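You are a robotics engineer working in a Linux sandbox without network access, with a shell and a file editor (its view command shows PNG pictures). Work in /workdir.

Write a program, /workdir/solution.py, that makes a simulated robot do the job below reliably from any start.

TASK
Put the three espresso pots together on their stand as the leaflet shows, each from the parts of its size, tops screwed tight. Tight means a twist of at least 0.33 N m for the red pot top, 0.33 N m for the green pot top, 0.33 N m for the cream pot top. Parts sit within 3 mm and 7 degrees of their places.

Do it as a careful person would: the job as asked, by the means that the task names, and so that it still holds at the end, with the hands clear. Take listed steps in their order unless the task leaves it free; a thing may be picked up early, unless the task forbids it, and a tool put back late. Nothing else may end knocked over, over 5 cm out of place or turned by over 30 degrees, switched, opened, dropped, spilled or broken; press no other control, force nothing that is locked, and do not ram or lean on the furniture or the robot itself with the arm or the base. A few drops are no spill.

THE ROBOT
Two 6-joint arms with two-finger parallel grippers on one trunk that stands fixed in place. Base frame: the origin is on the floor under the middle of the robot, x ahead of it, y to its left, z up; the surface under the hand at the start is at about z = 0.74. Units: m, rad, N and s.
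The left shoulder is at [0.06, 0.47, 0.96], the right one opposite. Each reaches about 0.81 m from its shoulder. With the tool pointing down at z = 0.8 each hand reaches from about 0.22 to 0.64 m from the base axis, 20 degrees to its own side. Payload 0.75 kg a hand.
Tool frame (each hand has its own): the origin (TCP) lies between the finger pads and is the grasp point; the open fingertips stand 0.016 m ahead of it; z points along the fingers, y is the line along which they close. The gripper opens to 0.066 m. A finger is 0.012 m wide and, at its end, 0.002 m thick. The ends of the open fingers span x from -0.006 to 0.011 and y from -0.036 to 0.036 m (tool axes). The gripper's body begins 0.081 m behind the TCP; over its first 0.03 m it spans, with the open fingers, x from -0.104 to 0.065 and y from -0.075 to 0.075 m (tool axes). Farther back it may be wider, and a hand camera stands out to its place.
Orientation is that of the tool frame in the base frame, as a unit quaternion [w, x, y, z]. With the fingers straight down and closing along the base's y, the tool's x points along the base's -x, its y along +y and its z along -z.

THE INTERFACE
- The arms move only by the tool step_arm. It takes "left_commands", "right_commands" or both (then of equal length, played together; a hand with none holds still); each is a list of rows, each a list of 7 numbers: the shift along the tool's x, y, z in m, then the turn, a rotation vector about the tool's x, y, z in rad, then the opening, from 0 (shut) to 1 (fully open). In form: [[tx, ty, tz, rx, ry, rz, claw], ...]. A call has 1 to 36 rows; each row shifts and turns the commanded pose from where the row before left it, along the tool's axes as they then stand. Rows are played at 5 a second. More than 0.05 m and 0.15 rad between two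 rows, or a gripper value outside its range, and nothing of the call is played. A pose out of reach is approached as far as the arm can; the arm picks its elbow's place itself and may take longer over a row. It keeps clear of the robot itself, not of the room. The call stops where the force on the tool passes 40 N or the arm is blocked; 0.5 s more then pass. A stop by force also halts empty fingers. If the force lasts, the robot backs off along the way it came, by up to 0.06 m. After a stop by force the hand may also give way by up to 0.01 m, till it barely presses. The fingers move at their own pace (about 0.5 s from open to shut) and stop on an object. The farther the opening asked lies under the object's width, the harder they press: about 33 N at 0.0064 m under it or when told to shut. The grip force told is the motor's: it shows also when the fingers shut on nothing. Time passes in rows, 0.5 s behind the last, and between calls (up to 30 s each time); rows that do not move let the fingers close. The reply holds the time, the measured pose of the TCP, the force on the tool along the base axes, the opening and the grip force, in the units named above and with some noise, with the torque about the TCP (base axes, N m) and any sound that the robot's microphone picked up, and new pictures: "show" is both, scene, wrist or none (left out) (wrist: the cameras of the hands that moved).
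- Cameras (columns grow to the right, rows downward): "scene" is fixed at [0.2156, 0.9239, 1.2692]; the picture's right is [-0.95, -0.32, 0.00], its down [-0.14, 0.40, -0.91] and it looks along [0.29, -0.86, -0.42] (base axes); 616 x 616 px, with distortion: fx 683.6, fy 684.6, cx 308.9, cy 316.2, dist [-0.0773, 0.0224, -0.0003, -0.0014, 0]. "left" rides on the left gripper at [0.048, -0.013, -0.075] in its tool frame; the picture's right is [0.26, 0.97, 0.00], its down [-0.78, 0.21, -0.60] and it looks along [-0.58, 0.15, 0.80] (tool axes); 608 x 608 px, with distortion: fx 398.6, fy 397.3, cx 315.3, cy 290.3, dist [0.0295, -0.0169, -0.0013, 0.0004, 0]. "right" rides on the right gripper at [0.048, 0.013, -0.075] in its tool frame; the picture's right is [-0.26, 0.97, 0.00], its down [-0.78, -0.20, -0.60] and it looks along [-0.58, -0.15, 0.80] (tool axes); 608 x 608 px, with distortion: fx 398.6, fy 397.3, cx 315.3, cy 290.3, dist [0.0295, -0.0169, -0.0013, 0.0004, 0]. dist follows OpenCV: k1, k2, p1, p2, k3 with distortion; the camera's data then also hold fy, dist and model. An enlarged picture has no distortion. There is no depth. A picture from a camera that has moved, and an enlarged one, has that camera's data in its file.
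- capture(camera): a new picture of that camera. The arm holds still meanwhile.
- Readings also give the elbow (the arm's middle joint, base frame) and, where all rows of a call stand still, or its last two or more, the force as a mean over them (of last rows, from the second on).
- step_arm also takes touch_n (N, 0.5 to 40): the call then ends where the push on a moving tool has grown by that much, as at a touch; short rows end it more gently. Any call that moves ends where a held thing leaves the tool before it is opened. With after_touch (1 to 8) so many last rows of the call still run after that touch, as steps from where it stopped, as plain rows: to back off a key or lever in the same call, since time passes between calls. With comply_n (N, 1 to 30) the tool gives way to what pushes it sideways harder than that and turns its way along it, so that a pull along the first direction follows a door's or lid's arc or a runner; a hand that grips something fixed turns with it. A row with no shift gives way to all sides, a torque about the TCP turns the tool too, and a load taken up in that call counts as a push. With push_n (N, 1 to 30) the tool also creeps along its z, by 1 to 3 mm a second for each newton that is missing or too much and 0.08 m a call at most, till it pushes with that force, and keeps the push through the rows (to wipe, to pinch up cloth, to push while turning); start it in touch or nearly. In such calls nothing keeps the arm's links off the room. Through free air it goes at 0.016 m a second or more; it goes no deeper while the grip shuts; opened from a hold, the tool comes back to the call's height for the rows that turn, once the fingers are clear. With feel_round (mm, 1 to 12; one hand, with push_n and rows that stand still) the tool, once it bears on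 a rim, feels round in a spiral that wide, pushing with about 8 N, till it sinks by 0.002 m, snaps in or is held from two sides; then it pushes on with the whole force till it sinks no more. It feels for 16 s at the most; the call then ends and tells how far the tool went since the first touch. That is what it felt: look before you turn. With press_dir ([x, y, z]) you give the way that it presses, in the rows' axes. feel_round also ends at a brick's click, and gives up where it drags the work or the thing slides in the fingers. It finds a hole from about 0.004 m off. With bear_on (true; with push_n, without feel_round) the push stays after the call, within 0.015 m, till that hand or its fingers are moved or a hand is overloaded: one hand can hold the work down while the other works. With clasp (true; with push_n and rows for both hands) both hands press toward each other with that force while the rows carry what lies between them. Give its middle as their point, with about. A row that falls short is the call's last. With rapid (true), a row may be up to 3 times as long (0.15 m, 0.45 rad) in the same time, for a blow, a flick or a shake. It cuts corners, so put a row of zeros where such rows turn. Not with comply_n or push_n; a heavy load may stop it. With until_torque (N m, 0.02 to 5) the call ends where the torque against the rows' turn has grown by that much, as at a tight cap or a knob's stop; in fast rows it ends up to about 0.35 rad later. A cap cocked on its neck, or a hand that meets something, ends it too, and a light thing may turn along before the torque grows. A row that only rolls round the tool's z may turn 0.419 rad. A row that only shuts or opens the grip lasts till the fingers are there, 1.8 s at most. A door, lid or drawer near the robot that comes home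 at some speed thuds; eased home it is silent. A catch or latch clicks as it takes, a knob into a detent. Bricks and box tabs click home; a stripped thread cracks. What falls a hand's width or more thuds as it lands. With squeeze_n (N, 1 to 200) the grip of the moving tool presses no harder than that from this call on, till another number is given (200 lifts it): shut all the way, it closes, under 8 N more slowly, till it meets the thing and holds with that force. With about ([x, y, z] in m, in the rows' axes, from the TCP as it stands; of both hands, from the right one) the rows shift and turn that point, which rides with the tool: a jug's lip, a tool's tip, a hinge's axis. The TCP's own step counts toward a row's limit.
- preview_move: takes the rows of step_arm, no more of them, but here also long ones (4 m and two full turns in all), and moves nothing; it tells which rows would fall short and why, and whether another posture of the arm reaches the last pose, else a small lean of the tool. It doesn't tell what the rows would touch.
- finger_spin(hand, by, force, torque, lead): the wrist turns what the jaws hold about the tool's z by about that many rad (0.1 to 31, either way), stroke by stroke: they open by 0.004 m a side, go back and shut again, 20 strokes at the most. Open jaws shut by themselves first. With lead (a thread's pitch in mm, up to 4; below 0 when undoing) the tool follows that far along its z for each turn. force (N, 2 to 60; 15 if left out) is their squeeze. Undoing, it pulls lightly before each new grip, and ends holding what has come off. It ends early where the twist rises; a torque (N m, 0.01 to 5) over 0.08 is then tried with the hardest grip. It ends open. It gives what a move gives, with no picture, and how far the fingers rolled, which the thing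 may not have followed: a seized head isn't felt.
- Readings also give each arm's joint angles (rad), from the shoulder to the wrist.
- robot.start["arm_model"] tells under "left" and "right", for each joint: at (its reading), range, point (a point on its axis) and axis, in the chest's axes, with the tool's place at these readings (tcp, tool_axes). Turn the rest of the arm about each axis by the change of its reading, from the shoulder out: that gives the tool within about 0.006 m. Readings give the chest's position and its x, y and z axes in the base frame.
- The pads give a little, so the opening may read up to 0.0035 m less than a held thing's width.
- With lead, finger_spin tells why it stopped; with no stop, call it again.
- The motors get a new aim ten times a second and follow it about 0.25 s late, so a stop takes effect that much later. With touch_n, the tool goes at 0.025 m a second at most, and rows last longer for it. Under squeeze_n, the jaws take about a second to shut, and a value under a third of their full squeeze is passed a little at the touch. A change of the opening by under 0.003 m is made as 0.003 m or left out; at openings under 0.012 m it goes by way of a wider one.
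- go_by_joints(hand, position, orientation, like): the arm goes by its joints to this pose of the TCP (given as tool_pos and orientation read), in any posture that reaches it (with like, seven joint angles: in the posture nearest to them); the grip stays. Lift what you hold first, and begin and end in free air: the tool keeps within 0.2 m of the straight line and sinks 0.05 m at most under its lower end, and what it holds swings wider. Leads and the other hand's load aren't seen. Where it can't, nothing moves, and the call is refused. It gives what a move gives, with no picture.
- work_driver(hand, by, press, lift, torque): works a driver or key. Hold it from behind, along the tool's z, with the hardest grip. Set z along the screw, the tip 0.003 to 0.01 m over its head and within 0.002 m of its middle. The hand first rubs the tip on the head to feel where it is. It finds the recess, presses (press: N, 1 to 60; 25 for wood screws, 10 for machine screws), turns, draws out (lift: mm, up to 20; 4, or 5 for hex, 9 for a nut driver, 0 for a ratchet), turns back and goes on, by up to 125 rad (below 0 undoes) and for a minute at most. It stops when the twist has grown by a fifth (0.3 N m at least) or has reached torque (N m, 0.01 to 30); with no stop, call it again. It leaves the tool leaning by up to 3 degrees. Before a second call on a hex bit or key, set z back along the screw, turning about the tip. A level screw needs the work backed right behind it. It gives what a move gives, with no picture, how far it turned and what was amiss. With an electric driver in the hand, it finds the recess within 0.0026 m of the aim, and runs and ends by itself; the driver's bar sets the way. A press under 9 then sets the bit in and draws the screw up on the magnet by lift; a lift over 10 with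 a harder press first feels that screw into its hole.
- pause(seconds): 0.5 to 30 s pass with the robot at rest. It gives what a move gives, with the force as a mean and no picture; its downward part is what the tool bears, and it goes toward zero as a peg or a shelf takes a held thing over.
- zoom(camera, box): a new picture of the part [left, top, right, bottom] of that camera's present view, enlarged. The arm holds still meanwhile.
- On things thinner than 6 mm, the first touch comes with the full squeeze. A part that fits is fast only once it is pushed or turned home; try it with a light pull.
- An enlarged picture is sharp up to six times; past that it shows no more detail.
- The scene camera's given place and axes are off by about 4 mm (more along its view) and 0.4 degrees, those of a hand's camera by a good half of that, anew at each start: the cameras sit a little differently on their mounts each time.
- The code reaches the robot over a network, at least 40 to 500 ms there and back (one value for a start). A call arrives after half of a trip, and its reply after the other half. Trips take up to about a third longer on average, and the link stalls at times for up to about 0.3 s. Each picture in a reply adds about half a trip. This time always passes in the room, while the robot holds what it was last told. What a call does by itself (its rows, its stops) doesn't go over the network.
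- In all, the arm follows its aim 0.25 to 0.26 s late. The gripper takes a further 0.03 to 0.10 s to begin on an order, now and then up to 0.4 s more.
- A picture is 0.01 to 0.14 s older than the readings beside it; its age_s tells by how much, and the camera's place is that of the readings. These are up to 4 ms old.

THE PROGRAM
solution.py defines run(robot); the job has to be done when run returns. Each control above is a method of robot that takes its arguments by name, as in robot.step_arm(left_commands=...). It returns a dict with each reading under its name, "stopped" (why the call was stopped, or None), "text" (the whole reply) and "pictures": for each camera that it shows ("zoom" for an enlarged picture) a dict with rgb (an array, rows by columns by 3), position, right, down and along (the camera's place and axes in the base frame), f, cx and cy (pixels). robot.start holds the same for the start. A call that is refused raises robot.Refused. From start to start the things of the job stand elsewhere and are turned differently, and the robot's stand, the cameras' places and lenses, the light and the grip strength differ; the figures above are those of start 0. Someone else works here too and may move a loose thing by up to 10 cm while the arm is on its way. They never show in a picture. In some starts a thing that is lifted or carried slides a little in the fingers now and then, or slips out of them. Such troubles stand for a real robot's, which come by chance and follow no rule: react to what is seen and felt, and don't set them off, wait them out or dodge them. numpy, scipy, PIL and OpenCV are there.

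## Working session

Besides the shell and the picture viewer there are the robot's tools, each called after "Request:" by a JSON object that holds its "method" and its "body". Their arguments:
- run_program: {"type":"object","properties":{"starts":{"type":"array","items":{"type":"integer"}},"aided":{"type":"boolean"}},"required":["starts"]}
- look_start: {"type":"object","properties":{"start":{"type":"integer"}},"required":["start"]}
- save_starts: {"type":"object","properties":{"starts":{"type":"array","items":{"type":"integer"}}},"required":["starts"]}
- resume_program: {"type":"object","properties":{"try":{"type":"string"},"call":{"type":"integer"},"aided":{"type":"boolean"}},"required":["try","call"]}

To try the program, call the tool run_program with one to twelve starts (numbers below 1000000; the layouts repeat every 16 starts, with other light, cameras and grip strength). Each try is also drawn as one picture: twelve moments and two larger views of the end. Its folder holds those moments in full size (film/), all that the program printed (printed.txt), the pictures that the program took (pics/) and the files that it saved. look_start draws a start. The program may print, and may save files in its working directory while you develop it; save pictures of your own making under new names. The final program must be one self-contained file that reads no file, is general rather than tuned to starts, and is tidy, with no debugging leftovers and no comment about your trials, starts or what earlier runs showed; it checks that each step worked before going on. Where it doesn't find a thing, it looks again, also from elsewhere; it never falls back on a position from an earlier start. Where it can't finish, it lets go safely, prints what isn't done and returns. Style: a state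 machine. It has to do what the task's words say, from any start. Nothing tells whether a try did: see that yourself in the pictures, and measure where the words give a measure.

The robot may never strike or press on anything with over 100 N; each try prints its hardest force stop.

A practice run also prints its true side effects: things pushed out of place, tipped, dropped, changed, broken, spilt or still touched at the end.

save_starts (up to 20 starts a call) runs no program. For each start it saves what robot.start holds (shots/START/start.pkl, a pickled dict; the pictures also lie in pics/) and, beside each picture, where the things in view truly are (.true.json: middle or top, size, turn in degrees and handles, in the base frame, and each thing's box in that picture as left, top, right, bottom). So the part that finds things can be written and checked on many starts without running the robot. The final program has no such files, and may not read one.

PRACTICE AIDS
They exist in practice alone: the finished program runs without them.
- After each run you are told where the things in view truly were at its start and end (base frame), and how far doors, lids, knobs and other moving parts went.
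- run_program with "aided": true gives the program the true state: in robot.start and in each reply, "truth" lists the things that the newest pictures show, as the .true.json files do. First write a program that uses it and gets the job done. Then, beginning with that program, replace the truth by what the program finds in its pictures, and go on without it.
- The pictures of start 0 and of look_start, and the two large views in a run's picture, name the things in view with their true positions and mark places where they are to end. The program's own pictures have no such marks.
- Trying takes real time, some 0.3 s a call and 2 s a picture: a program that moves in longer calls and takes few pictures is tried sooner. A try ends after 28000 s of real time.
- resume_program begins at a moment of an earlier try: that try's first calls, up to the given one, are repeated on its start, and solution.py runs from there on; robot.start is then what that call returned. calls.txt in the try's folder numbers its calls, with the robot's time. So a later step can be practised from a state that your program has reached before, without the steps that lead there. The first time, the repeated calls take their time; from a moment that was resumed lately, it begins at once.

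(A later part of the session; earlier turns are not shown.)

```bash
cd /workdir; cat src/30_vision.py src/40_shapes.py src/42_parts.py
```

```text
# ---------------------------------------------------------------- pictures and edge fitting

FINE = np.array([2.5, 1.5, 1, 0.6, 0.5]) * MM


class View:
    """A picture with its camera's pose, and the part of it that the fingers cover."""

    def __init__(self, picture, pose):
        self.rgb, self.pose = picture["rgb"], pose
        self.focal = np.array([picture["f"], picture.get("fy", picture["f"])])
        self.centre = np.array([picture["cx"], picture["cy"]])
        self.distortion = np.array(picture.get("dist", np.zeros(5)), float)
        self.size = np.array(self.rgb.shape[1::-1])
        self.image, self.blurs = cv2.GaussianBlur(self.rgb.astype(np.uint16) * 256, (0, 0), 0.8), {}
        self.covered = np.zeros(self.rgb.shape[:2], np.uint8)

    @property
    def eye(self):
        return self.pose[:3, 3]

    def project(self, points):
        local = (np.asarray(points) - self.eye) @ self.pose[:3, :3]
        depth = np.maximum(local[..., 2], 5 * MM)
        x, y = local[..., 0] / depth, local[..., 1] / depth
        k1, k2, p1, p2, k3 = self.distortion
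        r2 = np.minimum(x * x + y * y, 2.0)
        gain = 1 + r2 * (k1 + r2 * (k2 + r2 * k3))
        return np.stack([x * gain + 2 * p1 * x * y + p2 * (r2 + 2 * x * x),
                         y * gain + p1 * (r2 + 2 * y * y) + 2 * p2 * x * y], -1) * self.focal + self.centre

    def scale(self, point):
        """Pixels per metre at a point."""
        return self.focal[0] / max((point - self.eye) @ self.pose[:3, 2], 0.02)

    def blurred(self, width):
        level = max(0, round(np.log2(width)))
        if level not in self.blurs:
            self.blurs[level] = cv2.GaussianBlur(self.rgb, (0, 0), 0.6 * 2 ** level)
        return self.blurs[level]

    def cover(self, hulls):
        for hull in hulls:
            corners = np.clip(self.project(hull), -20000, 20000).astype(np.int32)
            cv2.fillConvexPoly(self.covered, cv2.convexHull(corners), 1)

    def shows(self, pixels):
        inside = np.all((pixels > 3) & (pixels < self.size - 4), axis=-1)
        index = np.clip(pixels, 0, self.size - 1).astype(int)
        return inside & (self.covered[index[..., 1], index[..., 0]] == 0)

    def sample(self, pixels, image=None):
        grid = np.asarray(pixels, np.float32)
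        grid = grid if grid.ndim == 3 else grid[None]
        image, depth = (self.image, 256) if image is None else (image, 1)
        values = cv2.remap(image, grid[..., 0], grid[..., 1], cv2.INTER_LINEAR, borderMode=cv2.BORDER_REPLICATE) / np.float32(depth)
        return values if np.ndim(pixels) == 3 else values[0]

    def find_edges(self, pixels, normals, signed, reach):
        """Offset along each normal to the likeliest edge within reach, and its strength."""
        steps = np.arange(-reach - 1.5, reach + 1.51, 0.5)
        line = pixels[:, None] + normals[:, None] * steps[:, None]
        side = normals[:, None, ::-1] * [1.5, -1.5]
        profile = sum(self.sample(line + k * side) for k in (-1, 0, 1)) / 3
        change = profile[:, 2:] - profile[:, :-2]
        slope = np.where(signed[:, None], change.mean(2), length(change) / np.sqrt(3))
        middle, steps = slope[:, 1:-1], steps[2:-2]
        peak = (middle >= slope[:, :-2]) & (middle > slope[:, 2:]) & (middle > 1.0)
        merit = np.where(peak, np.abs(middle) ** 0.7 * np.exp(-0.5 * (1.3 * steps / reach) ** 2), 0)
        row, best = np.arange(len(pixels)), merit.argmax(1)
        a, b, c = (slope[row, best + k] for k in range(3))
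        return steps[best] + 0.25 * (a - c) / np.minimum(a - 2 * b + c, -1e-6), np.where(merit.max(1) > 0, b, 0)


def hidden(points, eye, hiders):
    found = np.zeros(len(points), bool)
    for hider in hiders:
        back = inverse(hider.pose)
        found |= hider.shape.hides(apply(back, points), apply(back, eye), 1 * MM)
    return found


class Outline:
    """The edges of a shape that one view should show, as points with normals in the picture.

    A shape lists an edge point as nine numbers: its place, its tangent, and the direction
    of the brighter side (zero if that may be either).
    """

    def __init__(self, shape, pose, view, hiders=()):
        edges = shape.edges(apply(inverse(pose), view.eye))
        points = apply(pose, edges[:, :3])
        keep = view.shows(view.project(points))
        keep[keep] = ~hidden(points[keep], view.eye, hiders)
        self.view, self.local = view, edges[keep, :3]
        self.pixels = view.project(points[keep])
        along, bright = (view.project(apply(pose, self.local + 1e-4 * edges[keep, k:k + 3])) - self.pixels
                         for k in (3, 6))
        self.normals = unit(along)[:, ::-1] * [1, -1]
        self.normals[(bright * self.normals).sum(1) < 0] *= -1
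        self.signed = edges[keep, 6:].any(1)
        self.offsets, self.strengths = np.zeros((2, len(self.local)))

    def search(self, reach):
        if len(self.local):
            self.offsets, self.strengths = self.view.find_edges(self.pixels, self.normals, self.signed, reach)
        return self

    def misses(self, pose):
        """Distances in pixels from the edges found to the shape at this pose."""
        return ((self.view.project(apply(pose, self.local)) - self.pixels) * self.normals).sum(1) - self.offsets


def slid(shape, pose, views, reach, hiders=(), axes=np.eye(3)):
    """The pose slid along the first two axes to where the views show the shape's edges best, and that merit."""
    step = max(0.5 * MM, reach / 16, 1 / max(view.scale(pose[:3, 3]) for view in views))
    grid = np.array(list(itertools.product(np.arange(-reach, reach + step / 2, step), repeat=2)))
    merit, count = np.zeros(len(grid)), 10
    for view in views:
        outline = Outline(shape, pose, view, hiders)
        if len(outline.local):
            points, width = apply(pose, outline.local), max(1.0, step * view.scale(pose[:3, 3]))
            slope = np.stack([view.project(points + MM * axes[:, k]) - outline.pixels for k in (X, Y)], 1) / MM
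            pixels, across = outline.pixels[:, None] + grid @ slope, outline.normals[:, None] * width
            change = view.sample(pixels + across, view.blurred(width)) - view.sample(pixels - across, view.blurred(width))
            strength = np.where(outline.signed[:, None], change.mean(2), 0.8 * length(change) / np.sqrt(3))
            merit += np.tanh(strength / 25).sum(0)
            count += len(points)
    best = np.argmax(merit * (1 - 0.1 * (length(grid) / reach) ** 2))
    return shift(*(axes[:, :2] @ grid[best])) @ pose, merit[best] / count


class Fit:
    """Pose of a shape that best matches the edges in some views, held near a prior by its spread.

    The spread gives standard deviations of a step (shift, turn) in the given axes.
    """

    def __init__(self, shape, prior, spread, views, reaches, hiders=(), start=None, axes=np.eye(3)):
        self.pose = prior if start is None else start
        stiffness = np.kron(np.eye(2), axes.T) / np.array(spread)[:, None]
        for reach in reaches:
            pixels = [max(1.5, reach * view.scale(self.pose[:3, 3])) for view in views]
            self.outlines = [Outline(shape, self.pose, v, hiders).search(p) for v, p in zip(views, pixels)]
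            counts = [len(outline.local) for outline in self.outlines]
            soft = np.repeat(np.maximum(np.array(pixels) / 5, 0.5), counts)
            strengths = np.concatenate([outline.strengths for outline in self.outlines])
            trust = np.clip(strengths / 8, 0, 1) * 0.1 / soft ** 2
            slope = np.stack([self.misses(nudged(self.pose, step)) for step in np.eye(6) * 1e-6], 1)
            slope = (slope - self.misses(self.pose)[:, None]) / 1e-6
            for width in (4, 2, 1, 1):
                misses = self.misses(self.pose)
                weights = trust / (1 + (misses / soft / width) ** 2) ** 1.5
                self.information = slope.T @ (slope * weights[:, None])
                pull = slope.T @ (weights * misses) + stiffness.T @ stiffness @ between(prior, self.pose)
                self.pose = nudged(self.pose, -np.linalg.solve(self.information + stiffness.T @ stiffness, pull))
        self.count = len(strengths)
        hits = np.clip(strengths / 5, 0, 1) * np.exp(-0.5 * (self.misses(self.pose) / (1.6 * soft)) ** 2)
        self.support = hits.sum() / (self.count + 10)

    def misses(self, pose):
        return np.concatenate([outline.misses(pose) for outline in self.outlines])


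def surest(fits):
    return max(fits, key=lambda fit: fit.support)


def line_edge(start, end, bright=(0, 0, 0), count=20):
    start, end = np.array(start, float), np.array(end, float)
    shares = (np.arange(count)[:, None] + 0.5) / count
    return np.hstack([start + shares * (end - start), np.tile([*unit(end - start), *bright], (count, 1))])


def ring_edge(radius, height, outward=0, upward=0, sides=0, count=60):
    """A level circle or polygon; the brighter side lies so far outward and upward of it."""
    angle = (np.arange(count) + 0.5) * 2 * np.pi / count
    facing = angle - wrapped(angle - np.pi / sides, 2 * np.pi / sides) if sides else angle
    radius = radius * np.cos(np.pi / sides) / np.cos(angle - facing) if sides else radius
    cos, sin, one = np.cos(facing), np.sin(facing), np.ones(count)
    return np.stack([radius * np.cos(angle), radius * np.sin(angle), height * one, -sin, cos, 0 * one,
                     outward * cos, outward * sin, upward * one], 1)


# ---------------------------------------------------------------- shapes

class Fingers:
    """Both fingers at an opening, in the tool frame. Lengths of one finger are in mm from its inner face."""

    TIP = np.array([3.0, 0, 16]) * MM
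    BLADE = [(-1.8, 0, 16), (7.8, 0, 16), (7.8, 2.2, 16), (-1.8, 2.2, 16),
             (-19, 4.7, -32), (-19, 23, -32), (22, 4.7, -32), (18, 23, -32)]
    KNUCKLE = [(x, y, z) for y in (6.5, 27) for x, z in ((-19, -32), (16, -32), (24, -42), (28, -54), (20, -70), (-27, -58))]

    def __init__(self, opening):
        self.opening = opening

    def both(self, points):
        points = np.array(points) * MM + [0, self.opening / 2, 0]
        return points, points * [1, -1, 1]

    def hulls(self, margin=0.7 * MM):
        return [hull + margin * np.sign(hull - hull.mean(0)) for hull in self.both(self.BLADE) + self.both(self.KNUCKLE)]

    def points(self):
        blade = np.linspace(self.BLADE[:4], np.array(self.BLADE)[[4, 6, 7, 5]], 5).reshape(-1, 3)
        return np.vstack(self.both(np.vstack([blade, self.KNUCKLE])))

    def edges(self, eye):
        corners = self.both([(4.7, 0, 16), (-0.7, 0, 16), (-2.6, 0.2, 13.7), (-18.3, 4.56, -30),
                             (8.42, 2.95, 14), (13.25, 13.42, -10)])
        return np.vstack([edge for side, c in zip((1, -1), corners) for edge in (
            line_edge(c[0], c[1], (0, -side, 1), 10), line_edge(c[2], c[3], (-1, -side, 0), 30),
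            line_edge(c[4], c[5], (0, side, 1), 30))])


class Body:
    """A shape at a pose."""

    def __init__(self, shape, pose):
        self.shape, self.pose = shape, pose


class Ring:
    """A ring seat of the stand; the origin lies on the deck in its middle."""

    TOP, WALL, BEVEL = 6 * MM, 4.5 * MM, 0.75 * MM

    def __init__(self, size):
        self.radius, self.height = (37.6 + 4 * size) * MM, 0.0

    def edges(self, eye):
        found = []
        for radius, facing in ((self.radius, 1), (self.radius - self.WALL, -1)):
            for height, upward in ((self.TOP - self.BEVEL, 1), (self.BEVEL, -1)):
                ring = ring_edge(radius, height, upward=upward)
                found.append(ring[facing * (unit(ring[:, :2]) * unit(eye - ring[:, :3])[:, :2]).sum(1) > 0.15])
        return np.vstack(found)


class Stand:
    """The board with its three ring seats; the origin lies under its middle."""

    HALF, DECK = np.array([125, 108.5]) * MM, 12 * MM
    RINGS = [Ring(size) for size in range(3)]
    SEATS = np.array([(-72.0, -55.25, 12), (68.27, -53.25, 12), (0.17, 55.13, 12)]) * MM
    SPOTS = np.array([(-88, 70, 12), (88, 70, 12), (-3, -78, 12)]) * MM

    def edges(self, eye):
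        found = [ring.edges(eye - seat) + np.r_[seat, np.zeros(6)] for ring, seat in zip(self.RINGS, self.SEATS)]
        corners = np.array([(1, 1), (-1, 1), (-1, -1), (1, -1)]) * (self.HALF - 0.6 * MM)
        for a, b in zip(corners, np.roll(corners, -1, 0)):
            outward = unit(a + b)
            if outward @ (eye[:2] - a) < 0:
                found.append(line_edge([*a, self.DECK], [*b, self.DECK], [*outward, 0], 40))
        return np.vstack(found)


class Leaflet:
    """The leaning card; the origin lies under the middle of its lower edge."""

    FACE = shift(z=4 * MM) @ turn(Y, 30 * DEG)
    HALF_WIDTH, HEIGHT = 211 * MM, 300 * MM
    CORNERS = apply(FACE, np.array([(0, 1, 1), (0, 1, 0), (0, -1, 0), (0, -1, 1)]) * [0, HALF_WIDTH, HEIGHT])

    def edges(self, eye):
        return np.vstack([line_edge(a, b, count=40) for a, b in zip(self.CORNERS, self.CORNERS[1:])])


class Lathe:
    """A part that is round or ten-sided about its z axis, with the origin under its middle.

    All is given in mm. slices: (height, inner radius, outer radius) from bottom to top;
    faceted: the heights between which it is ten-sided; rims: (radius, height, outward, upward)
    as for ring_edge; flanks: (radius, height, radius, height, outward) of walls seen in outline;
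    ribs: (radius, height, radius, height) of the edges between the ten sides.
    """

    def __init__(self, slices, rims, flanks=(), faceted=(0, 0), ribs=()):
        self.slices, self.faceted = np.array(slices) * MM, np.array(faceted) * MM
        self.rims, self.flanks = rims, flanks
        self.height, self.radius = self.slices[-1, 0], self.slices[:, 2].max()
        self.levels = np.unique(np.r_[self.slices[:, 0], np.arange(0, self.height, 4 * MM)])
        corners = turn(Z, np.arange(10) * np.pi / 5)[:, :3, :3] * MM
        self.rings = np.vstack(
            [ring_edge(r * MM, z * MM, outward, upward, 10 * self.is_faceted(z * MM), 60 if r > 10 else 24 if r > 6 else 16)
             for r, z, outward, upward in rims]
            + [line_edge(corner @ [r0, 0, z0], corner @ [r1, 0, z1], count=5) for r0, z0, r1, z1 in ribs for corner in corners])

    def is_faceted(self, height):
        return (height > self.faceted[0]) & (height < self.faceted[1])

    def walls(self, heights):
        return (np.interp(heights, self.slices[:, 0], self.slices[:, k]) for k in (1, 2))

    def hides(self, points, eye, margin):
        """Which points have this part between them and the eye."""
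        rays = eye - points
        share = (self.levels - points[:, 2:]) / (rays[:, 2:] + 1e-9)
        passed, z = (share < 1) & (share * np.abs(rays[:, 2:]) > 0.3 * MM), self.levels
        if abs(eye[Z] - self.height / 2) < length(eye[:2]):
            abreast = -(points * rays)[:, :2].sum(1, keepdims=True) / (rays[:, :2] ** 2).sum(1, keepdims=True)
            more = abreast + np.linspace(-1, 1, 7) * self.radius / length(rays)[:, None]
< truncated lines 306-316 >
...d & ~outside & ~within).any(1) | ((outside.any(1) | starts_outside) & within.any(1))

    def edges(self, eye):
        found = [self.rings]
        bearing, distance = np.arctan2(eye[1], eye[0]), np.hypot(eye[0], eye[1])
        for r0, z0, r1, z1, outward in self.flanks:
            cosine = (r0 * MM + (eye[2] - z0 * MM) * (r1 - r0) / (z1 - z0)) / (distance + 1e-9)
            for angle in bearing + np.arccos(cosine) * np.array([1, -1]) if abs(cosine) < 1 else ():
                out = np.array([np.cos(angle), np.sin(angle), 0])
                found.append(line_edge((r0 * out + [0, 0, z0]) * MM, (r1 * out + [0, 0, z1]) * MM, outward * out, 10))
        found = np.vstack(found)
        return found[~self.hides(found[:, :3], eye, 0)]


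# ---------------------------------------------------------------- the parts

SIZES = ("small", "medium", "large")
SPINS = np.arange(20) * np.pi / 10

# Colours, as the ranges of log(red / green) and log(blue / green).
METAL = (-0.04, 0.08), (-0.12, 0.04)
RED = (0.6, 5.0), (-0.8, 0.5)
GREEN = (-1.5, -0.25), (-0.6, -0.15)
CREAM = (0.0, 0.26), (-0.45, -0.06)
BROWN = (0.22, 0.45), (-0.7, -0.38)


class Part:
    """A thing on the table. Lengths in the class attributes are in mm.

    LIFTS: the heights over the table at which it may stand. TOPPLED: the tilts, in degrees, at which it may lie.
    LEAST: the support from which a fit counts as a find. PATCH: where its colour is taken, as shares
    of its first rim. SQUEEZE: the grip in N. ENTRY: the height over its place at which it is still free.
    """

    LIFTS, TOPPLED, LEAST, PATCH, COLOURS = (0, 4, 8, 12), (), 0.4, (0.4, 0.7), (METAL,) * 3
    PLAY = 0.002, 0.0005, 0.002, 0.01, 0.15, 0.05
    STOP, ASKEW, SLACK, HOLD, OFF_CENTRE, TIPPY = -1, ((2, 5),), 3.5, 0, 4.5, False
    level, bite, nose, tight = 0.0, 0.0, 0.0, True
    RESTS_ON, SQUEEZE, ENTRY, PITCHES, AWKWARD, SPINS = None, 10, 8, np.arange(-16, 22) / 20, 1.0, SPINS

    def __init__(self, size):
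        self.size, self.name = size, f"{SIZES[size]} {type(self).__name__.lower()}"
        self.pose, self.lost_at, self.placed, self.setbacks, self.failures = None, None, False, 0, []
        self.shape = self.held_shape = self.form(4 * size, 8 * size)
        self.middle = np.array([0, 0, self.shape.height * 0.7])

    def colours(self, pose, view):
        """Pixels of its own colour in a view. On its side, what does not face upward may mirror the table."""
        if lying(pose):
            heights = np.linspace(0.15, 0.8, 16) * self.shape.height
            facing = unit((unit(view.eye - pose[:3, 3]) + [0, 0, 1]) @ pose[:3, :2])
            patch = np.c_[np.outer([*self.shape.walls(heights)][1], facing), heights]
        else:
            radius, height = np.array(self.shape.rims[0][:2]) * MM
            patch = np.vstack([ring_edge(radius * share, height, count=16)[:, :3] for share in self.PATCH])
        pixels = view.project(apply(pose, patch))
        return list(view.sample(pixels)[view.shows(pixels)])

    def likeness(self, colours):
        """How well some pixels agree with its colour, from 0 to 1."""
        if not colours:
            return 0.0
        red, green, blue = np.median(colours, 0) + 1
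        hue, (low, high) = np.log([red / green, blue / green]), np.transpose(self.COLOURS[self.size])
        return np.exp(-0.5 * (length(hue - np.clip(hue, low, high)) / 0.08) ** 2)

    def oriented(self, pose, views):
        """The pose turned to agree with the views; most parts look the same all round."""
        return pose

    def unease(self, poses, distance, angle):
        """How much each tool pose is like those at which something has gone wrong with it."""
        return sum(np.exp(-(length((poses - failure)[:, :3, 3]) / distance) ** 2
                          - ((poses - failure)[:, :3, :3] ** 2).sum((1, 2)) / 2 / angle ** 2)
                   for failure in self.failures) + np.zeros(len(poses))

    def points(self):
        return np.vstack([ring_edge(radius, height, count=8)[:, :3] for height, _, radius in self.shape.slices])

    def levelled(self, pose):
        """The pose made upright about its first rim, if it nearly is."""
        rim = shift(z=self.shape.rims[0][1] * MM)
        return shift(*(pose @ rim)[:3, 3]) @ turn(Z, yaw_of(pose)) @ inverse(rim) if tilt_of(pose) < 4 * DEG else pose

    def over(self):
        """The height over a grasp at which the fingertips are clear of it."""
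        return self.shape.radius + 10 * MM if lying(self.pose) else self.depth + self.bite + 7 * MM

    def hover(self):
        """The height over its place at which it is clear of what takes it."""
        return max(self.ENTRY * MM, -self.level) + 6 * MM

    def lowest(self, pose):
        """The height of its lowest point at a pose."""
        return pose[2, 3] + (self.shape.slices[:, 0] * pose[2, 2] - self.shape.slices[:, 2] * np.sin(tilt_of(pose))).min()

    def distance(self, points):
        """How far points are from the cylinder round it."""
        local = apply(inverse(self.pose), points)
        return np.maximum(np.hypot(local[..., X], local[..., Y]) - self.shape.radius,
                          np.abs(local[..., Z] - self.shape.height / 2) - self.shape.height / 2)

    def restings(self):
        """Its poses when it has toppled onto the origin."""
        poses = [turn(Y, tilt * DEG) @ turn(Z, np.pi / 10) for tilt in self.TOPPLED]
        return [shift(*-apply(pose, self.middle)[:2], -self.lowest(pose)) @ pose for pose in poses]

    def slants(self):
        """Its poses at all the slants that it may have after a fall, with its middle at the origin."""
        tilts = (0, 14, 28, 45) + (66, 86, 106, 130, 155, 180) * bool(self.TOPPLED)
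        return [turn(Z, heading) @ turn(Y, tilt) @ turn(Z, -heading) @ shift(*-self.middle) for tilt in np.array(tilts) * DEG
                for heading in np.linspace(0, 2 * np.pi, int(18 * np.sin(tilt)) + 1, endpoint=False)]

    def rim(self, pose):
        return apply(pose, [0, 0, self.shape.rims[0][1] * MM])

    def overlies(self, pose, other):
        """Whether it would lie on top of the other part at this pose, and not so evenly as to be mistaken for it."""
        offset = self.rim(pose) - other.rim(other.pose)
        return offset[Z] > -3 * MM and length(offset) > 5 * MM

    def clashes(self, pose, other):
        """Whether it would be in the other part's place at this pose."""
        apart = length((apply(pose, self.middle) - apply(other.pose, other.middle))[:2])
        return apart < 0.7 * (self.shape.radius + other.shape.radius) and {type(self), type(other)} != {Cup, Basket}

    def grasps(self, pitch):
        """Sets of like tool poses in the part's frame. The pads touch it at a depth under its top, a bite behind their tips."""
        pad = Fingers.TIP + [2 * MM * np.sin(2 * pitch), 0, -self.bite]
        return [turn(Z, SPINS) @ shift(z=self.shape.height - self.depth) @ tool_down(0, pitch) @ shift(*-pad)]


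class Boiler(Part):
    TOPPLED, SQUEEZE, ENTRY, SLACK = (101,), 20, 9, 5.5

    def form(self, wider, taller):
        neck, base, top = 22.65 + wider, 32 + wider, 50 + taller
        self.width, self.depth, self.bite = 2 * neck * MM, 2.5 * MM, 5.5 * MM
        return Lathe([(0, 0, base), (2.5, 0, base), (top - 14.1, neck - 4.4, neck + 1.5), (top - 14, neck - 4.4, neck + 2.4),
                      (top - 10.6, neck - 4.4, neck + 2.4), (top - 10.5, neck - 4.4, neck), (top, neck - 4.4, neck)],
                     [(neck - 4.4, top, 1, 0), (neck, top, 0, 0), (neck + 2.4, top - 10.6, 0, 0), (base, 2.5, 0, 0)],
                     faceted=(-1, top - 14.05), ribs=[(base + 0.05, 2.5, neck + 1.55, top - 14.1)])


class Basket(Part):
    LIFTS, TOPPLED, LEAST, SQUEEZE = (0, 8, 11), (64, 76), 0.4, 10
    ENTRY, STOP, RESTS_ON, PITCHES, AWKWARD = 19, 19, Boiler, np.r_[np.arange(-18, 19) / 10, 0.85, 0.95], 0.7
    ASKEW, HOLD, TIPPY = ((2, 5), (10, 19)), 20, True

    def form(self, wider, taller):
        flange, cup, top = 21.9 + wider, 17.3 + wider, 46 + taller
        floor, neck = top - 20.5, top - 32
        self.width, self.depth, self.bite = 2 * flange * MM, 4 * MM, 7 * MM
        self.level, self.nose = (4.5 - top) * MM, floor * MM
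        return Lathe([(0, 0, 4.5), (neck, 0, 4.5), (floor, 0, cup), (floor + 0.1, cup - 1.2, cup), (top - 4.3, cup - 1.2, cup),
                      (top - 4.2, cup - 1.2, flange), (top - 3.2, cup - 1.2, flange), (top - 3.1, cup - 1.2, cup),
                      (top, cup - 1.2, cup)],
                     [(cup - 1.4, top, 1, 0), (flange - 0.15, top - 3.2, 0, 0), (cup - 0.15, floor, 0, 0), (4.5, 0, 0, 0)],
                     [(4.5, 0, 4.5, neck, 0), (4.5, neck, cup, floor, 0), (cup, floor, cup, top - 5, 0)])


class Gasket(Part):
    LIFTS, LEAST, PATCH, OFF_CENTRE = (0, 8, 15), 0.45, (0.91,), 3
    ENTRY, STOP, RESTS_ON, level, PLAY = 5.5, 5.5, Basket, -3.5 * MM, (0.003, 0.001, 0.003, 0.1, 0.1, 0.1)

    def __init__(self, size):
        """In the fingers it may be brighter or darker than what is behind it."""
        super().__init__(size)
        outer, inner = (rim[0] for rim in self.shape.rims)
        self.held_shape = Lathe([(0.7, inner, outer), (3.2, inner, outer)],
                                [(radius, z, 0, 0) for z in (3.2, 0.75) for radius in (outer, inner)])

    def form(self, wider, taller):
        outer = 22.5 + wider
        self.width, self.depth = 4.5 * MM, 2.7 * MM
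        return Lathe([(0, outer - 4.5, outer), (3.5, outer - 4.5, outer)], [(outer, 3.3, -1, 0), (outer - 4.5, 3.3, 1, 0)])

    def grasps(self, pitch):
        """It is taken by its wall, so that it stays round."""
        wall, height = self.shape.radius - self.width / 2, (0.8 + 3.5 * abs(np.sin(pitch))) * MM
        return [turn(Z, SPINS) @ shift(z=height) @ tool_down(0, pitch) @ shift(y=side * wall) @ shift(*-Fingers.TIP) for side in (1, -1)]


class Disc(Part):
    LIFTS, LEAST, SQUEEZE, OFF_CENTRE = (0, 8, 15), 0.55, 8, 3
    ENTRY, STOP, RESTS_ON, level = 4.3, 4.3, Basket, -3 * MM

    def form(self, wider, taller):
        outer = 22.5 + wider
        self.width, self.depth, self.bite = 2 * outer * MM, 0.5 * MM, 3.3 * MM
        return Lathe([(0, 0, outer - 7.5), (2.9, 0, outer - 7.5), (3, 0, outer), (4, 0, outer)], [(outer - 0.45, 4, 0, 0)])


class Top(Part):
    """Its frame is turned so that the handle is at the middle of the last side."""

    TOPPLED, COLOURS, SQUEEZE, ENTRY, SLACK = (86,), (RED, GREEN, CREAM), 200, 13, 6
    RESTS_ON, PITCHES, AWKWARD, HANDLE = Boiler, np.arange(-8, 9) / 10, 2.0, -np.pi / 10
    PLAY = 0.002, 0.002, 0.002, 0.05, 0.05, 0.05

    def form(self, wider, taller):
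        rim, waist, collar, top = 31.05 + wider, 24.5 + wider, 26.6 + wider, 63 + taller
        self.width, self.depth, self.slope = 2.6 * MM, 14 * MM, np.arctan2(rim - waist, top - 18)
        self.level, self.span, self.tight = -3.5 * MM, (2 * rim - 26) * MM, False
        self.turned, self.twists, self.push, self.drift = 0.0, [], 14, 0.0
        return Lathe([(0, 0, collar), (16, 0, collar), (17.9, 0, waist), (18, waist - 2.55, waist), (top, rim - 2.55, rim)],
                     [(rim, top, 0, 0), (rim - 2.55, top, 1, 0), (collar, 0.5, 0, 0), (waist + 0.05, 18.4, 0, 0)],
                     faceted=(17.5, top + 1), ribs=[(waist + 0.1, 18.5, rim + 0.05, top)])

    def grasps(self, pitch):
        """It is too wide for the gripper, and is taken by a side that has neither handle nor spout."""
        wall = (self.shape.radius - self.width / 2) * np.cos(np.pi / 10) - self.depth * np.tan(self.slope)
        sides = turn(Z, self.HANDLE + np.array([1, 2, 3, 4, 6, 7, 8, 9]) * np.pi / 5)
        return [sides @ shift(wall, 0, self.shape.height - self.depth) @ turn(Y, self.slope) @ turn(Z, way * np.pi / 2)
                @ shift(x=8 * MM * np.sin(pitch)) @ tool_down(0, pitch) @ shift(*-Fingers.TIP) for way in (1, -1)]

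    def oriented(self, pose, views):
        """The pose turned by whole sides, so that the handle is where the views show a dark grey stripe."""
        poses, score = pose @ turn(Z, SPINS[::2]), np.r_[0.1, np.zeros(9)]
        stripes = [(self.shape.radius + out * MM, side * MM, self.shape.height - 7 * MM)
                   for side in (-10, 0, 10) for out in (8, 12, 16, 20)]
        for view in views:
            pixels = view.project(apply(poses @ turn(Z, self.HANDLE), stripes))
            left, middle, right = np.log(view.sample(pixels) + 8).reshape(10, 3, 4, 3).swapaxes(0, 1)
            darker = np.clip(np.minimum(left.max(-1), right.max(-1)) - middle.max(-1), -0.1, 0.6)
            score += ((darker * (np.ptp(middle, axis=-1) < 0.35) - 0.1) * view.shows(pixels)[:, 4:8]).mean(1)
        return poses[score.argmax()]

    def distance(self, points):
        handle = apply(self.pose @ turn(Z, self.HANDLE), [self.shape.radius + 12 * MM, 0, self.shape.height - 15 * MM])
        return np.minimum(super().distance(points), length(points - handle) - 20 * MM)

    def rises(self):
        """By how much the twist of each stroke lay over that of the first, free-running ones."""
        return np.array(self.twists) - (np.median(self.twists[:5]) if self.twists else 0)

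    def hub(self, lean):
        """The point of the tool that stays in the middle of the rim while the spread fingers turn the top.

        Fingers that lean far stay back a little, to keep their tips off the far wall.
        """
        back = max(0, lean - 0.5) * (18 - 4 * self.size)
        return np.array([2 + 12 * lean - back * np.cos(lean), 0, back * np.sin(lean)]) * MM

    def spread(self, way, shares):
        """The tool poses at these shares (from 1 to -1) of a stroke."""
        rim = shift(*apply(self.pose, [0, 0, self.shape.height]))
        return rim @ tool_down(way.heading + way.half * np.asarray(shares), way.lean) @ shift(*-self.hub(way.lean))


class Lid(Part):
    LIFTS, LEAST, PATCH, COLOURS, SQUEEZE = (0, 4, 8), 0.45, (0.55, 0.8), (RED, GREEN, CREAM), 20
    RESTS_ON, level, SPINS, ENTRY = Top, -6 * MM, SPINS[::2], 9

    def form(self, wider, taller):
        rim = 31 + wider
        self.width, self.depth, self.bite = 15 * MM, 4 * MM, 7 * MM
        return Lathe([(0, 0, rim - 4.5), (5.9, 0, rim - 4.5), (6, 0, rim), (8.1, 0, rim), (16.6, 0, 6.5), (16.7, 0, 4.4),
                      (31.5, 0, 7.5), (33, 0, 6)],
                     [(rim, 8.1, 0, 0), (7.55, 31.5, 0, 0), (4.6, 16.8, 0, 0)], [(4.65, 17.5, 7.55, 31.5, 1)], faceted=(5.95, 15))


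class Cup(Part):
    """A holder on the tray: no part of a pot, but in the way."""

    LIFTS, LEAST, COLOURS = (8,), 0.5, (BROWN,) * 3

    def form(self, wider, taller):
        outer, top = 19.2 + wider, 27 + taller
        return Lathe([(0, outer - 4, outer), (top, outer - 4, outer)],
                     [(outer - 4, top, 1, 0), (outer, top, 0, 0), (outer, 0.3, 0, 0)], [(outer, 0, outer, top, 0)])


STEPS = Boiler, Basket, Gasket, Disc, Top, Lid
```

```bash
cd /workdir; sed -n 108,135p src/40_shapes.py; cat src/45_search.py
```

```text
    def is_faceted(self, height):
        return (height > self.faceted[0]) & (height < self.faceted[1])

    def walls(self, heights):
        return (np.interp(heights, self.slices[:, 0], self.slices[:, k]) for k in (1, 2))

    def hides(self, points, eye, margin):
        """Which points have this part between them and the eye."""
        rays = eye - points
        share = (self.levels - points[:, 2:]) / (rays[:, 2:] + 1e-9)
        passed, z = (share < 1) & (share * np.abs(rays[:, 2:]) > 0.3 * MM), self.levels
        if abs(eye[Z] - self.height / 2) < length(eye[:2]):
            abreast = -(points * rays)[:, :2].sum(1, keepdims=True) / (rays[:, :2] ** 2).sum(1, keepdims=True)
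            more = abreast + np.linspace(-1, 1, 7) * self.radius / length(rays)[:, None]
            heights = points[:, 2:] + more * rays[:, 2:]
            passed = np.hstack([passed, (more * length(rays)[:, None] > 3 * MM) & (heights > 0) & (heights < self.height)])
            share, z = np.hstack([share, more]), np.hstack([np.broadcast_to(z, share.shape), heights])
        x, y = (points[:, k:k + 1] + share * rays[:, k:k + 1] for k in (X, Y))
        facet = np.cos(wrapped(np.arctan2(y, x) - np.pi / 10, np.pi / 5)) / np.cos(np.pi / 10)
        radius = np.hypot(x, y) * np.where(self.is_faceted(z), facet, 1)
        inner, outer = self.walls(z)
        outside, within = passed & (radius > outer + margin), passed & (radius < inner - margin)
        starts_outside = np.hypot(points[:, 0], points[:, 1]) > np.mean([*self.walls(points[:, 2])], 0) + margin
        starts_outside &= points[:, 2] < self.height - 4 * MM
        return (passed & ~outside & ~within).any(1) | ((outside.any(1) | starts_outside) & within.any(1))

    def edges(self, eye):
        found = [self.rings]


# ---------------------------------------------------------------- searching the table

class Plan:
    """A view redrawn as seen from straight above, where every level circle is a circle again.

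    Its clutter tells how much there is round each point of edges that run in all directions.
    """

    SIZE, STEP = 512, 1.25 * MM
    WAVES = 2 * np.pi * (np.fft.fftfreq(SIZE, STEP)[None] + 1j * np.fft.fftfreq(SIZE, STEP)[:, None])
    WAVE_NUMBERS = np.linspace(0, np.abs(WAVES).max(), 2000)
    WAVE_INDEX = np.searchsorted(WAVE_NUMBERS, np.abs(WAVES[:, :SIZE // 2 + 1]) * 0.9999)

    def __init__(self, view, middle=None):
        self.eye = view.eye
        if middle is None:
            middle = view.eye + view.pose[:3, 2] * 0.85 * (TABLE - view.eye[2]) / view.pose[2, 2]
        self.corner = np.array(middle[:2]) - self.STEP * self.SIZE / 2
        x, y = np.meshgrid(*(self.corner[:, None] + self.STEP * np.arange(self.SIZE)))
        pixels = view.project(np.stack([x, y, 0 * x + TABLE], -1))
        picture = view.sample(pixels)
        self.shown = cv2.erode(view.shows(pixels).astype(np.uint8), np.ones((5, 5)))
        slope = cv2.Sobel(picture, -1, 1, 0) + 1j * cv2.Sobel(picture, -1, 0, 1)
        field = (slope ** 2).mean(2) * self.shown
        contrast = np.sqrt(np.abs(field)) + 1e-6
        faint = 4 * np.median(contrast[self.shown > 0]) + 8 if self.shown.any() else 1
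        edges = (field / contrast ** 2 * np.tanh(contrast / faint)).astype(np.complex64)
        blur = np.exp(-0.5 * (0.8 * MM * np.abs(self.WAVES)) ** 2 - 2j * np.angle(self.WAVES))
        self.spectrum = fft.rfft2(-fft.ifft2(fft.fft2(edges) * blur).real.astype(np.float32))
        total, real, imaginary = (cv2.GaussianBlur(layer.copy(), (0, 0), 11 * MM / self.STEP)
                                  for layer in (np.abs(edges), edges.real, edges.imag))
        self.clutter = total - np.hypot(real, imaginary)

    def onto(self, area, picture, height):
        """A picture in this plan's pixels, carried over to the area's grid for things at a height."""
        gain = (self.eye[2] - TABLE) / (self.eye[2] - height)
        start = (self.eye[:2] + (area.corner - self.eye[:2]) * gain - self.corner) / self.STEP
        matrix = np.c_[np.eye(2) * gain * area.STEP / self.STEP, start]
        return cv2.warpAffine(picture, matrix, area.size, flags=cv2.INTER_LINEAR | cv2.WARP_INVERSE_MAP)

    def circles(self, area, radius, height):
        """How well a level circle is seen round each point of the area, from 0 to 1."""
        radius = radius * (self.eye[2] - TABLE) / (self.eye[2] - height)
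        ring = special.jv(2, self.WAVE_NUMBERS * radius).astype(np.float32)[self.WAVE_INDEX]
        return self.onto(area, fft.irfft2(self.spectrum * ring), height)


class Area:
    """A grid on a part of the table."""

    STEP = 1.5 * MM

    def __init__(self, low, high):
        self.corner = np.array(low[:2], float)
        self.size = tuple(((high[:2] - self.corner) / self.STEP).astype(int).tolist())

    def clear(self, score, parts):
        """Wipes out the score where these parts are."""
        for part in parts:
            place = (apply(part.pose, part.middle)[:2] - self.corner) / self.STEP
            cv2.circle(score, place.astype(int).tolist(), int((part.shape.radius + 8 * MM) / self.STEP), 0, -1)
        return score

    def peaks(self, score, count, apart=15 * MM):
        """The places of the highest peaks, each with its index into the score."""
        width = 2 * int(apart / self.STEP) + 1
        rows, columns = np.nonzero((score == cv2.dilate(score, np.ones((width, width)))) & (score > 0.02))
        order = np.argsort(-score[rows, columns])[:count]
        return [(self.corner + self.STEP * np.array([c, r]), (r, c)) for r, c in zip(rows[order], columns[order])]


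def find_stand(view, middle):
    """The fit of the stand, searched by its three rings round a point of the table; None if it isn't seen."""
    plan, area = Plan(view, middle), Area(middle - 0.3, middle + 0.3)
    rings = [sum(plan.circles(area, ring.radius - inset, TABLE + Stand.DECK + Ring.TOP - MM) for inset in (0, Ring.WALL))
             for ring in Stand.RINGS]
    rings = [cv2.GaussianBlur(np.maximum(ring, 0) ** 0.5, (0, 0), 1.0) for ring in rings]
    yaws = np.arange(0, 360, 2) * DEG
    best, best_yaw = np.zeros((2,) + rings[0].shape, np.float32)
    for yaw in yaws:
        seats = Stand.SEATS[:, :2] @ turn(Z, yaw)[:2, :2].T / area.STEP
        score = sum(cv2.warpAffine(ring, np.c_[np.eye(2), -seat], area.size) for ring, seat in zip(rings, seats))
        best_yaw[score > best] = yaw
        best = np.maximum(best, score)
    fits = [Fit(Stand(), shift(*place, TABLE) @ turn(Z, best_yaw[index]), [0.01, 0.01, 0.003, 0.005, 0.005, 0.05], [view],
                np.array([6, 5, 4, 3, 3]) * MM) for place, index in area.peaks(best, 4, 5 * MM)]
    return max((fit for fit in fits if fit.support > 0.3), key=lambda fit: fit.support, default=None)


def best_views(part, pose, views, count):
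    """The views that show most of the part, from the nearest."""
    points = apply(pose, part.shape.rings[:60:5, :3])
    shown = [view.shows(view.project(points)).mean() for view in views]
    worth = [share ** 2 * view.scale(pose[:3, 3]) * unit(view.eye - pose[:3, 3])[2] for share, view in zip(shown, views)]
    return [views[k] for k in np.argsort(worth)[::-1][:count] if shown[k] > 0.25]


def spun(part, pose, view, reach, hiders=()):
    """The pose slid, and turned about the part's axis, to where the view shows the part best."""
    spins = np.arange(-2, 2) * np.pi / 20 if part.shape.faceted[1] else [0]
    return max((slid(part.shape, pose @ turn(Z, spin), [view], reach, hiders) for spin in spins), key=lambda s: s[1])[0]


def loose_fit(part, poses, view, reach, hiders):
    """The best fit of a part within reach of any of these poses."""
    return surest(Fit(part.shape, spun(part, pose, view, reach, hiders), [0.005, 0.005, 0.004, 0.08, 0.08, 0.3], [view],
                      FINE, hiders) for pose in poses)


def toppled_finds(part, middle, view, reach, hiders=(), turns=36):
    """Poses and merits, the best first, of a part that lies on the table where the view shows a point."""
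    finds, ray = [], middle - view.eye
    for resting in part.restings():
        place = view.eye + ray * (TABLE + apply(resting, part.middle)[Z] - view.eye[Z]) / ray[Z]
        poses = shift(*place[:2], TABLE + MM) @ turn(Z, np.arange(turns) * 2 * np.pi / turns) @ resting
        finds += [slid(part.shape, pose, [view], reach, hiders) for pose in poses]
    finds = [(pose, merit * (1 + part.likeness(part.colours(pose, view)))) for pose, merit in finds]
    return sorted(finds, key=lambda find: -find[1])


def toppled_fit(part, middle, view, hiders):
    """The best fit of a part that lies on its side round a point."""
    poses = [pose for reach in (8, 14, 24) for pose, _ in toppled_finds(part, middle, view, reach * MM, hiders)[:12]]
    fit = loose_fit(part, poses, view, 4 * MM, hiders)
    for _ in range(2):
        pivot = shift(*apply(fit.pose, part.middle))
        closer = 0.03 * (view.eye - pivot[:3, 3])
        moves = [turn(axis, angle) for axis in (X, Y, Z) for angle in (-0.09, 0.09)] + [shift(*closer), shift(*-closer)]
        fit = surest([fit, loose_fit(part, pivot @ np.array(moves) @ inverse(pivot) @ fit.pose, view, 4 * MM, hiders)])
    return fit


def tumbled_fit(part, place, levels, view, reach, hiders):
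    """The best fit of a part that rests at any slant on one of these levels, round a place."""
    poses = [shift(*place, level - part.lowest(slant)) @ slant for level in levels for slant in part.slants()]
    finds = sorted((slid(part.shape, pose, [view], reach) for pose in poses), key=lambda find: -find[1])
    return loose_fit(part, [pose for pose, _ in finds[:8]], view, 4 * MM, hiders)


def judged(part, pose, views, hiders=(), reach=7 * MM):
    """The part's pose near this one, and by how much the views bear it out more than a find needs."""
    views = best_views(part, pose, views, 3)
    fits = [Fit(part.shape, spun(part, pose, view, reach, hiders), [0.006, 0.006, 0.004, 0.08, 0.08, 0.3], [view],
                np.array([4, 3, 2, 1.5]) * MM, hiders) for view in views]
    if not fits:
        return pose, -1.0
    likeness = part.likeness([colour for fit, view in zip(fits, views) for colour in part.colours(fit.pose, view)])
    hits = np.array([fit.support * (fit.count + 10) for fit in fits])
    support = hits.sum() / (sum(fit.count for fit in fits) + 10 * len(fits))
    return fits[hits.argmax()].pose, support * likeness - part.LEAST - 0.07 * lying(pose)


def leant(part, pose, angle=12 * DEG):
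    """The pose tipped each way about the part's rim, as when it stands on the edge of a board."""
    pivots = pose @ shift(z=part.shape.rims[0][1] * MM) @ turn(Z, np.arange(6) * np.pi / 3)
    return pivots @ turn(Y, angle) @ inverse(pivots) @ pose


def near(parts, pose, distance=0.12):
    return [part for part in parts if length(part.pose[:2, 3] - pose[:2, 3]) < distance]


class Search:
    """A search for parts in some views of an area."""

    def __init__(self, views, area):
        self.views, self.area, self.plans = views, area, [Plan(view) for view in views]

    def pooled(self, scores, height):
        shown = sum(plan.onto(self.area, plan.shown, height) for plan in self.plans)
        return np.sqrt(sum(np.maximum(score, 0) ** 2 for score in scores) / (1 + shown))

    def judge(self, part, poses, known):
        return sorted((judged(part, pose, self.views, near(known, pose)) for pose in poses), key=lambda find: -find[1])

    def standing(self, part, known):
        """Finds at the places where the part's rims seem to show."""
        rims = [(radius * MM * (0.97 if part.shape.is_faceted(z * MM) else 1), z * MM) for radius, z, *_ in part.shape.rims[:2]]
        levels = TABLE + np.array(part.LIFTS) * MM
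        scores = np.array([self.pooled((sum(plan.circles(self.area, radius, level + z) for radius, z in rims)
                                        for plan in self.plans), level + rims[0][1]) for level in levels])
        finds = self.judge(part, [shift(*place, levels[scores[:, row, column].argmax()]) for place, (row, column)
                                  in self.area.peaks(self.area.clear(scores.max(0), known), 16)], known)
        doubtful = [pose for pose, merit in finds[:2] if part.shape.faceted[1] and -0.15 < merit and finds[0][1] < 0.25]
        return finds + [find for pose in doubtful for find in self.judge(part, leant(part, pose), known)]

    def toppled(self, part, known):
        """Finds of the part, not upright, at the places where something is unaccounted for."""
        level, leads = TABLE + 20 * MM, []
        score = self.area.clear(self.pooled((plan.onto(self.area, plan.clutter, level) for plan in self.plans), level), known)
        for place, _ in self.area.peaks(score, 16, 20 * MM) if part.TOPPLED else ():
            views = best_views(part, shift(*place, TABLE), self.views, 2)
            firsts = [toppled_finds(part, np.r_[place, level], view, 20 * MM, turns=24)[0] for view in views]
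            leads += [(merit, apply(pose, part.middle), view) for (pose, merit), view in zip(firsts, views)]
        leads = sorted(leads, key=lambda lead: -lead[0])[:10]
        return self.judge(part, [toppled_fit(part, middle, view, near(known, shift(*middle))).pose for _, middle, view in leads], known)

    def tumbled(self, part, known):
        """Finds of the part at any slant, also on and against other things, round where it was lost."""
        finds = []
        for offset in sorted(itertools.product((-0.055, 0, 0.055), repeat=2), key=length) if part.lost_at is not None else ():
            place = part.lost_at[:2] + offset
            hosts = near(known, shift(*place), 75 * MM)
            tops = {round(host.rim(host.pose)[Z] / 0.02) * 0.02 - 5 * MM for host in hosts}
            levels = [BOARD] + sorted(top for top in tops if top > BOARD + 15 * MM)[-2:]
            for view in best_views(part, shift(*place, levels[-1]), self.views, 2):
                pose, merit = judged(part, tumbled_fit(part, place, levels, view, 30 * MM, hosts).pose, self.views, hosts)
                if all(part.overlies(pose, other) for other in known if part.clashes(pose, other)):
                    finds.append((pose, merit))
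            if any(merit > 0.15 for _, merit in finds):
                break
        return finds

    def find(self, wanted, known):
        """Gives a pose to each wanted part that is seen, the surest first."""
        wanted, known = list(wanted), list(known)
        for method in (self.standing, self.toppled, self.tumbled):
            finds = [(merit, part, pose) for part in wanted for pose, merit in method(part, known)]
            for merit, part, pose in sorted(finds, key=lambda find: -find[0]):
                free = method == self.tumbled or not any(part.clashes(pose, other) for other in known)
                if merit > 0 and part in wanted and free:
                    part.pose = part.oriented(part.levelled(pose), best_views(part, pose, self.views, 3))
                    wanted.remove(part)
                    known.append(part)


def find_leaflet(views, stand):
    """The leaflet's pose behind the stand; None if it isn't seen."""
    poses = shift(0.71, stand[1, 3], TABLE) @ turn(Z, np.arange(-20, 21, 4) * DEG)
    start = max((slid(Leaflet(), pose, views, 0.13) for pose in poses), key=lambda s: s[1])[0]
    fit = Fit(Leaflet(), start, [0.02, 0.02, 0.002, 0.005, 0.005, 0.1], views, np.array([10, 7, 5, 3, 2]) * MM)
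    return fit.pose if fit.support > 0.42 else None


def redness(view, points):
    """How red the view is at those of the points that it shows."""
    pixels = view.project(points)
    colours = view.sample(pixels)[view.shows(pixels)] + 1
    return np.log(colours[:, 0] / colours[:, 1])


def bare_spots(views):
    """Places on the bare table, which is greener than the boards on it; the easiest to reach first."""
    places = np.array(sorted(itertools.product(np.arange(0.31, 0.66, 0.02), np.arange(-0.5, 0.51, 0.02), [TABLE]),
                             key=lambda place: abs(place[Y]) + 0.5 * abs(place[X] - 0.4)))
    limits = {hand: 0.08 + np.percentile(np.hstack([redness(view, places) for view in views if view.hand is hand]), 15)
              for hand in {view.hand for view in views}}
    patch = np.vstack([ring_edge(radius * MM, 0, count=radius)[:, :3] for radius in (6, 14, 22, 30, 38, 46)])
    found = []
    for place in places:
        steepest = sorted(views, key=lambda view: length(view.eye[:2] - place[:2]))[:6]
        greens = [redness(view, place + patch) < limits[view.hand] for view in steepest]
        shares = [green.mean() for green in greens if len(green) > 0.9 * len(patch)]
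        found += [shift(*place)] if shares and min(shares) > 0.97 else []
    return found


# ---------------------------------------------------------------- close looks

def examined(part, view, hiders=()):
    """The best fit of a loose part round where it is thought to be."""
    fits = [loose_fit(part, [shift(z=rise * MM) @ part.pose for rise in (0, -5, 5, 10)], view, 14 * MM, hiders)]
    if lying(part.pose) and part.TOPPLED:
        fits.append(toppled_fit(part, apply(part.pose, part.middle), view, hiders))
    elif fits[0].support < 0.7:
        fits.append(loose_fit(part, leant(part, part.levelled(fits[0].pose)), view, 14 * MM, hiders))
    return surest(fits)


def held_fit(part, view, tool):
    """The best fit of a part in the fingers, where it may have slid or swung."""
    def best(poses, reaches):
        return max((Fit(part.held_shape, pose, part.PLAY, [view], reaches, axes=tool[:3, :3]) for pose in poses),
                   key=lambda fit: fit.support)

    pads = tool @ shift(*Fingers.TIP) @ shift(z=-part.bite)
    fit = max(best([part.pose], FINE[2:]), best([part.pose], np.r_[3 * MM, FINE]), key=lambda fit: fit.support)
    if fit.support < part.LEAST + 0.1:
        moves = [shift(x * MM, 0, z * MM) @ turn(Y, swing * DEG)
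                 for x, z, swing in itertools.product((-4, 0, 4), (0, 4), (-24, -12, 0, 12, 24))]
        other = best(pads @ np.array(moves) @ inverse(pads) @ part.pose, FINE)
        fit = other if other.support > fit.support + 0.05 else fit
    return fit


def seat_fit(seat, view, hiders, reach=4 * MM):
    """The fit of something that stands firm and level, and is known to a few millimetres."""
    starts = seat.pose, slid(seat.shape, seat.pose, [view], reach, hiders)[0]
    return max((Fit(seat.shape, seat.pose, [0.005, 0.005, 0.0005, 0.002, 0.002, 0.05], [view], FINE[1:], hiders, start)
                for start in starts), key=lambda fit: fit.support)


def flat_fit(part, view, hiders):
    """The fit of a part that is known to a few millimetres, in a view too flat to tell its distance."""
    ray = unit(apply(part.pose, part.middle) - view.eye)
    across = unit(np.cross(ray, [0, 0, 1]))
    axes = np.c_[across, np.cross(ray, across), ray]
    return surest(Fit(part.shape, part.pose, [0.003, 0.003, 0.001, 0.02, 0.02, 0.02], [view], FINE, hiders, start, axes)
                  for start in (part.pose, slid(part.shape, part.pose, [view], 5 * MM, hiders, axes)[0]))


def placed_fit(part, view, hiders):
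    """The fit of a part that was just put in its place: level, unless it clearly rides on an edge."""
    level = seat_fit(Body(part.shape, spun(part, part.pose, view, 3 * MM, hiders)), view, hiders)
    starts = [level.pose] + [spun(part, pose, view, (4 + lift / 2) * MM, hiders) for lift, tilt in part.ASKEW
                             for pose in leant(part, shift(z=lift * MM) @ part.pose, tilt * DEG)]
    free = surest(Fit(part.shape, start, [0.004, 0.004, 0.002, 0.06, 0.06, 0.2], [view], FINE[1:], hiders) for start in starts)
    return level if level.support > 0.88 * free.support else free
```

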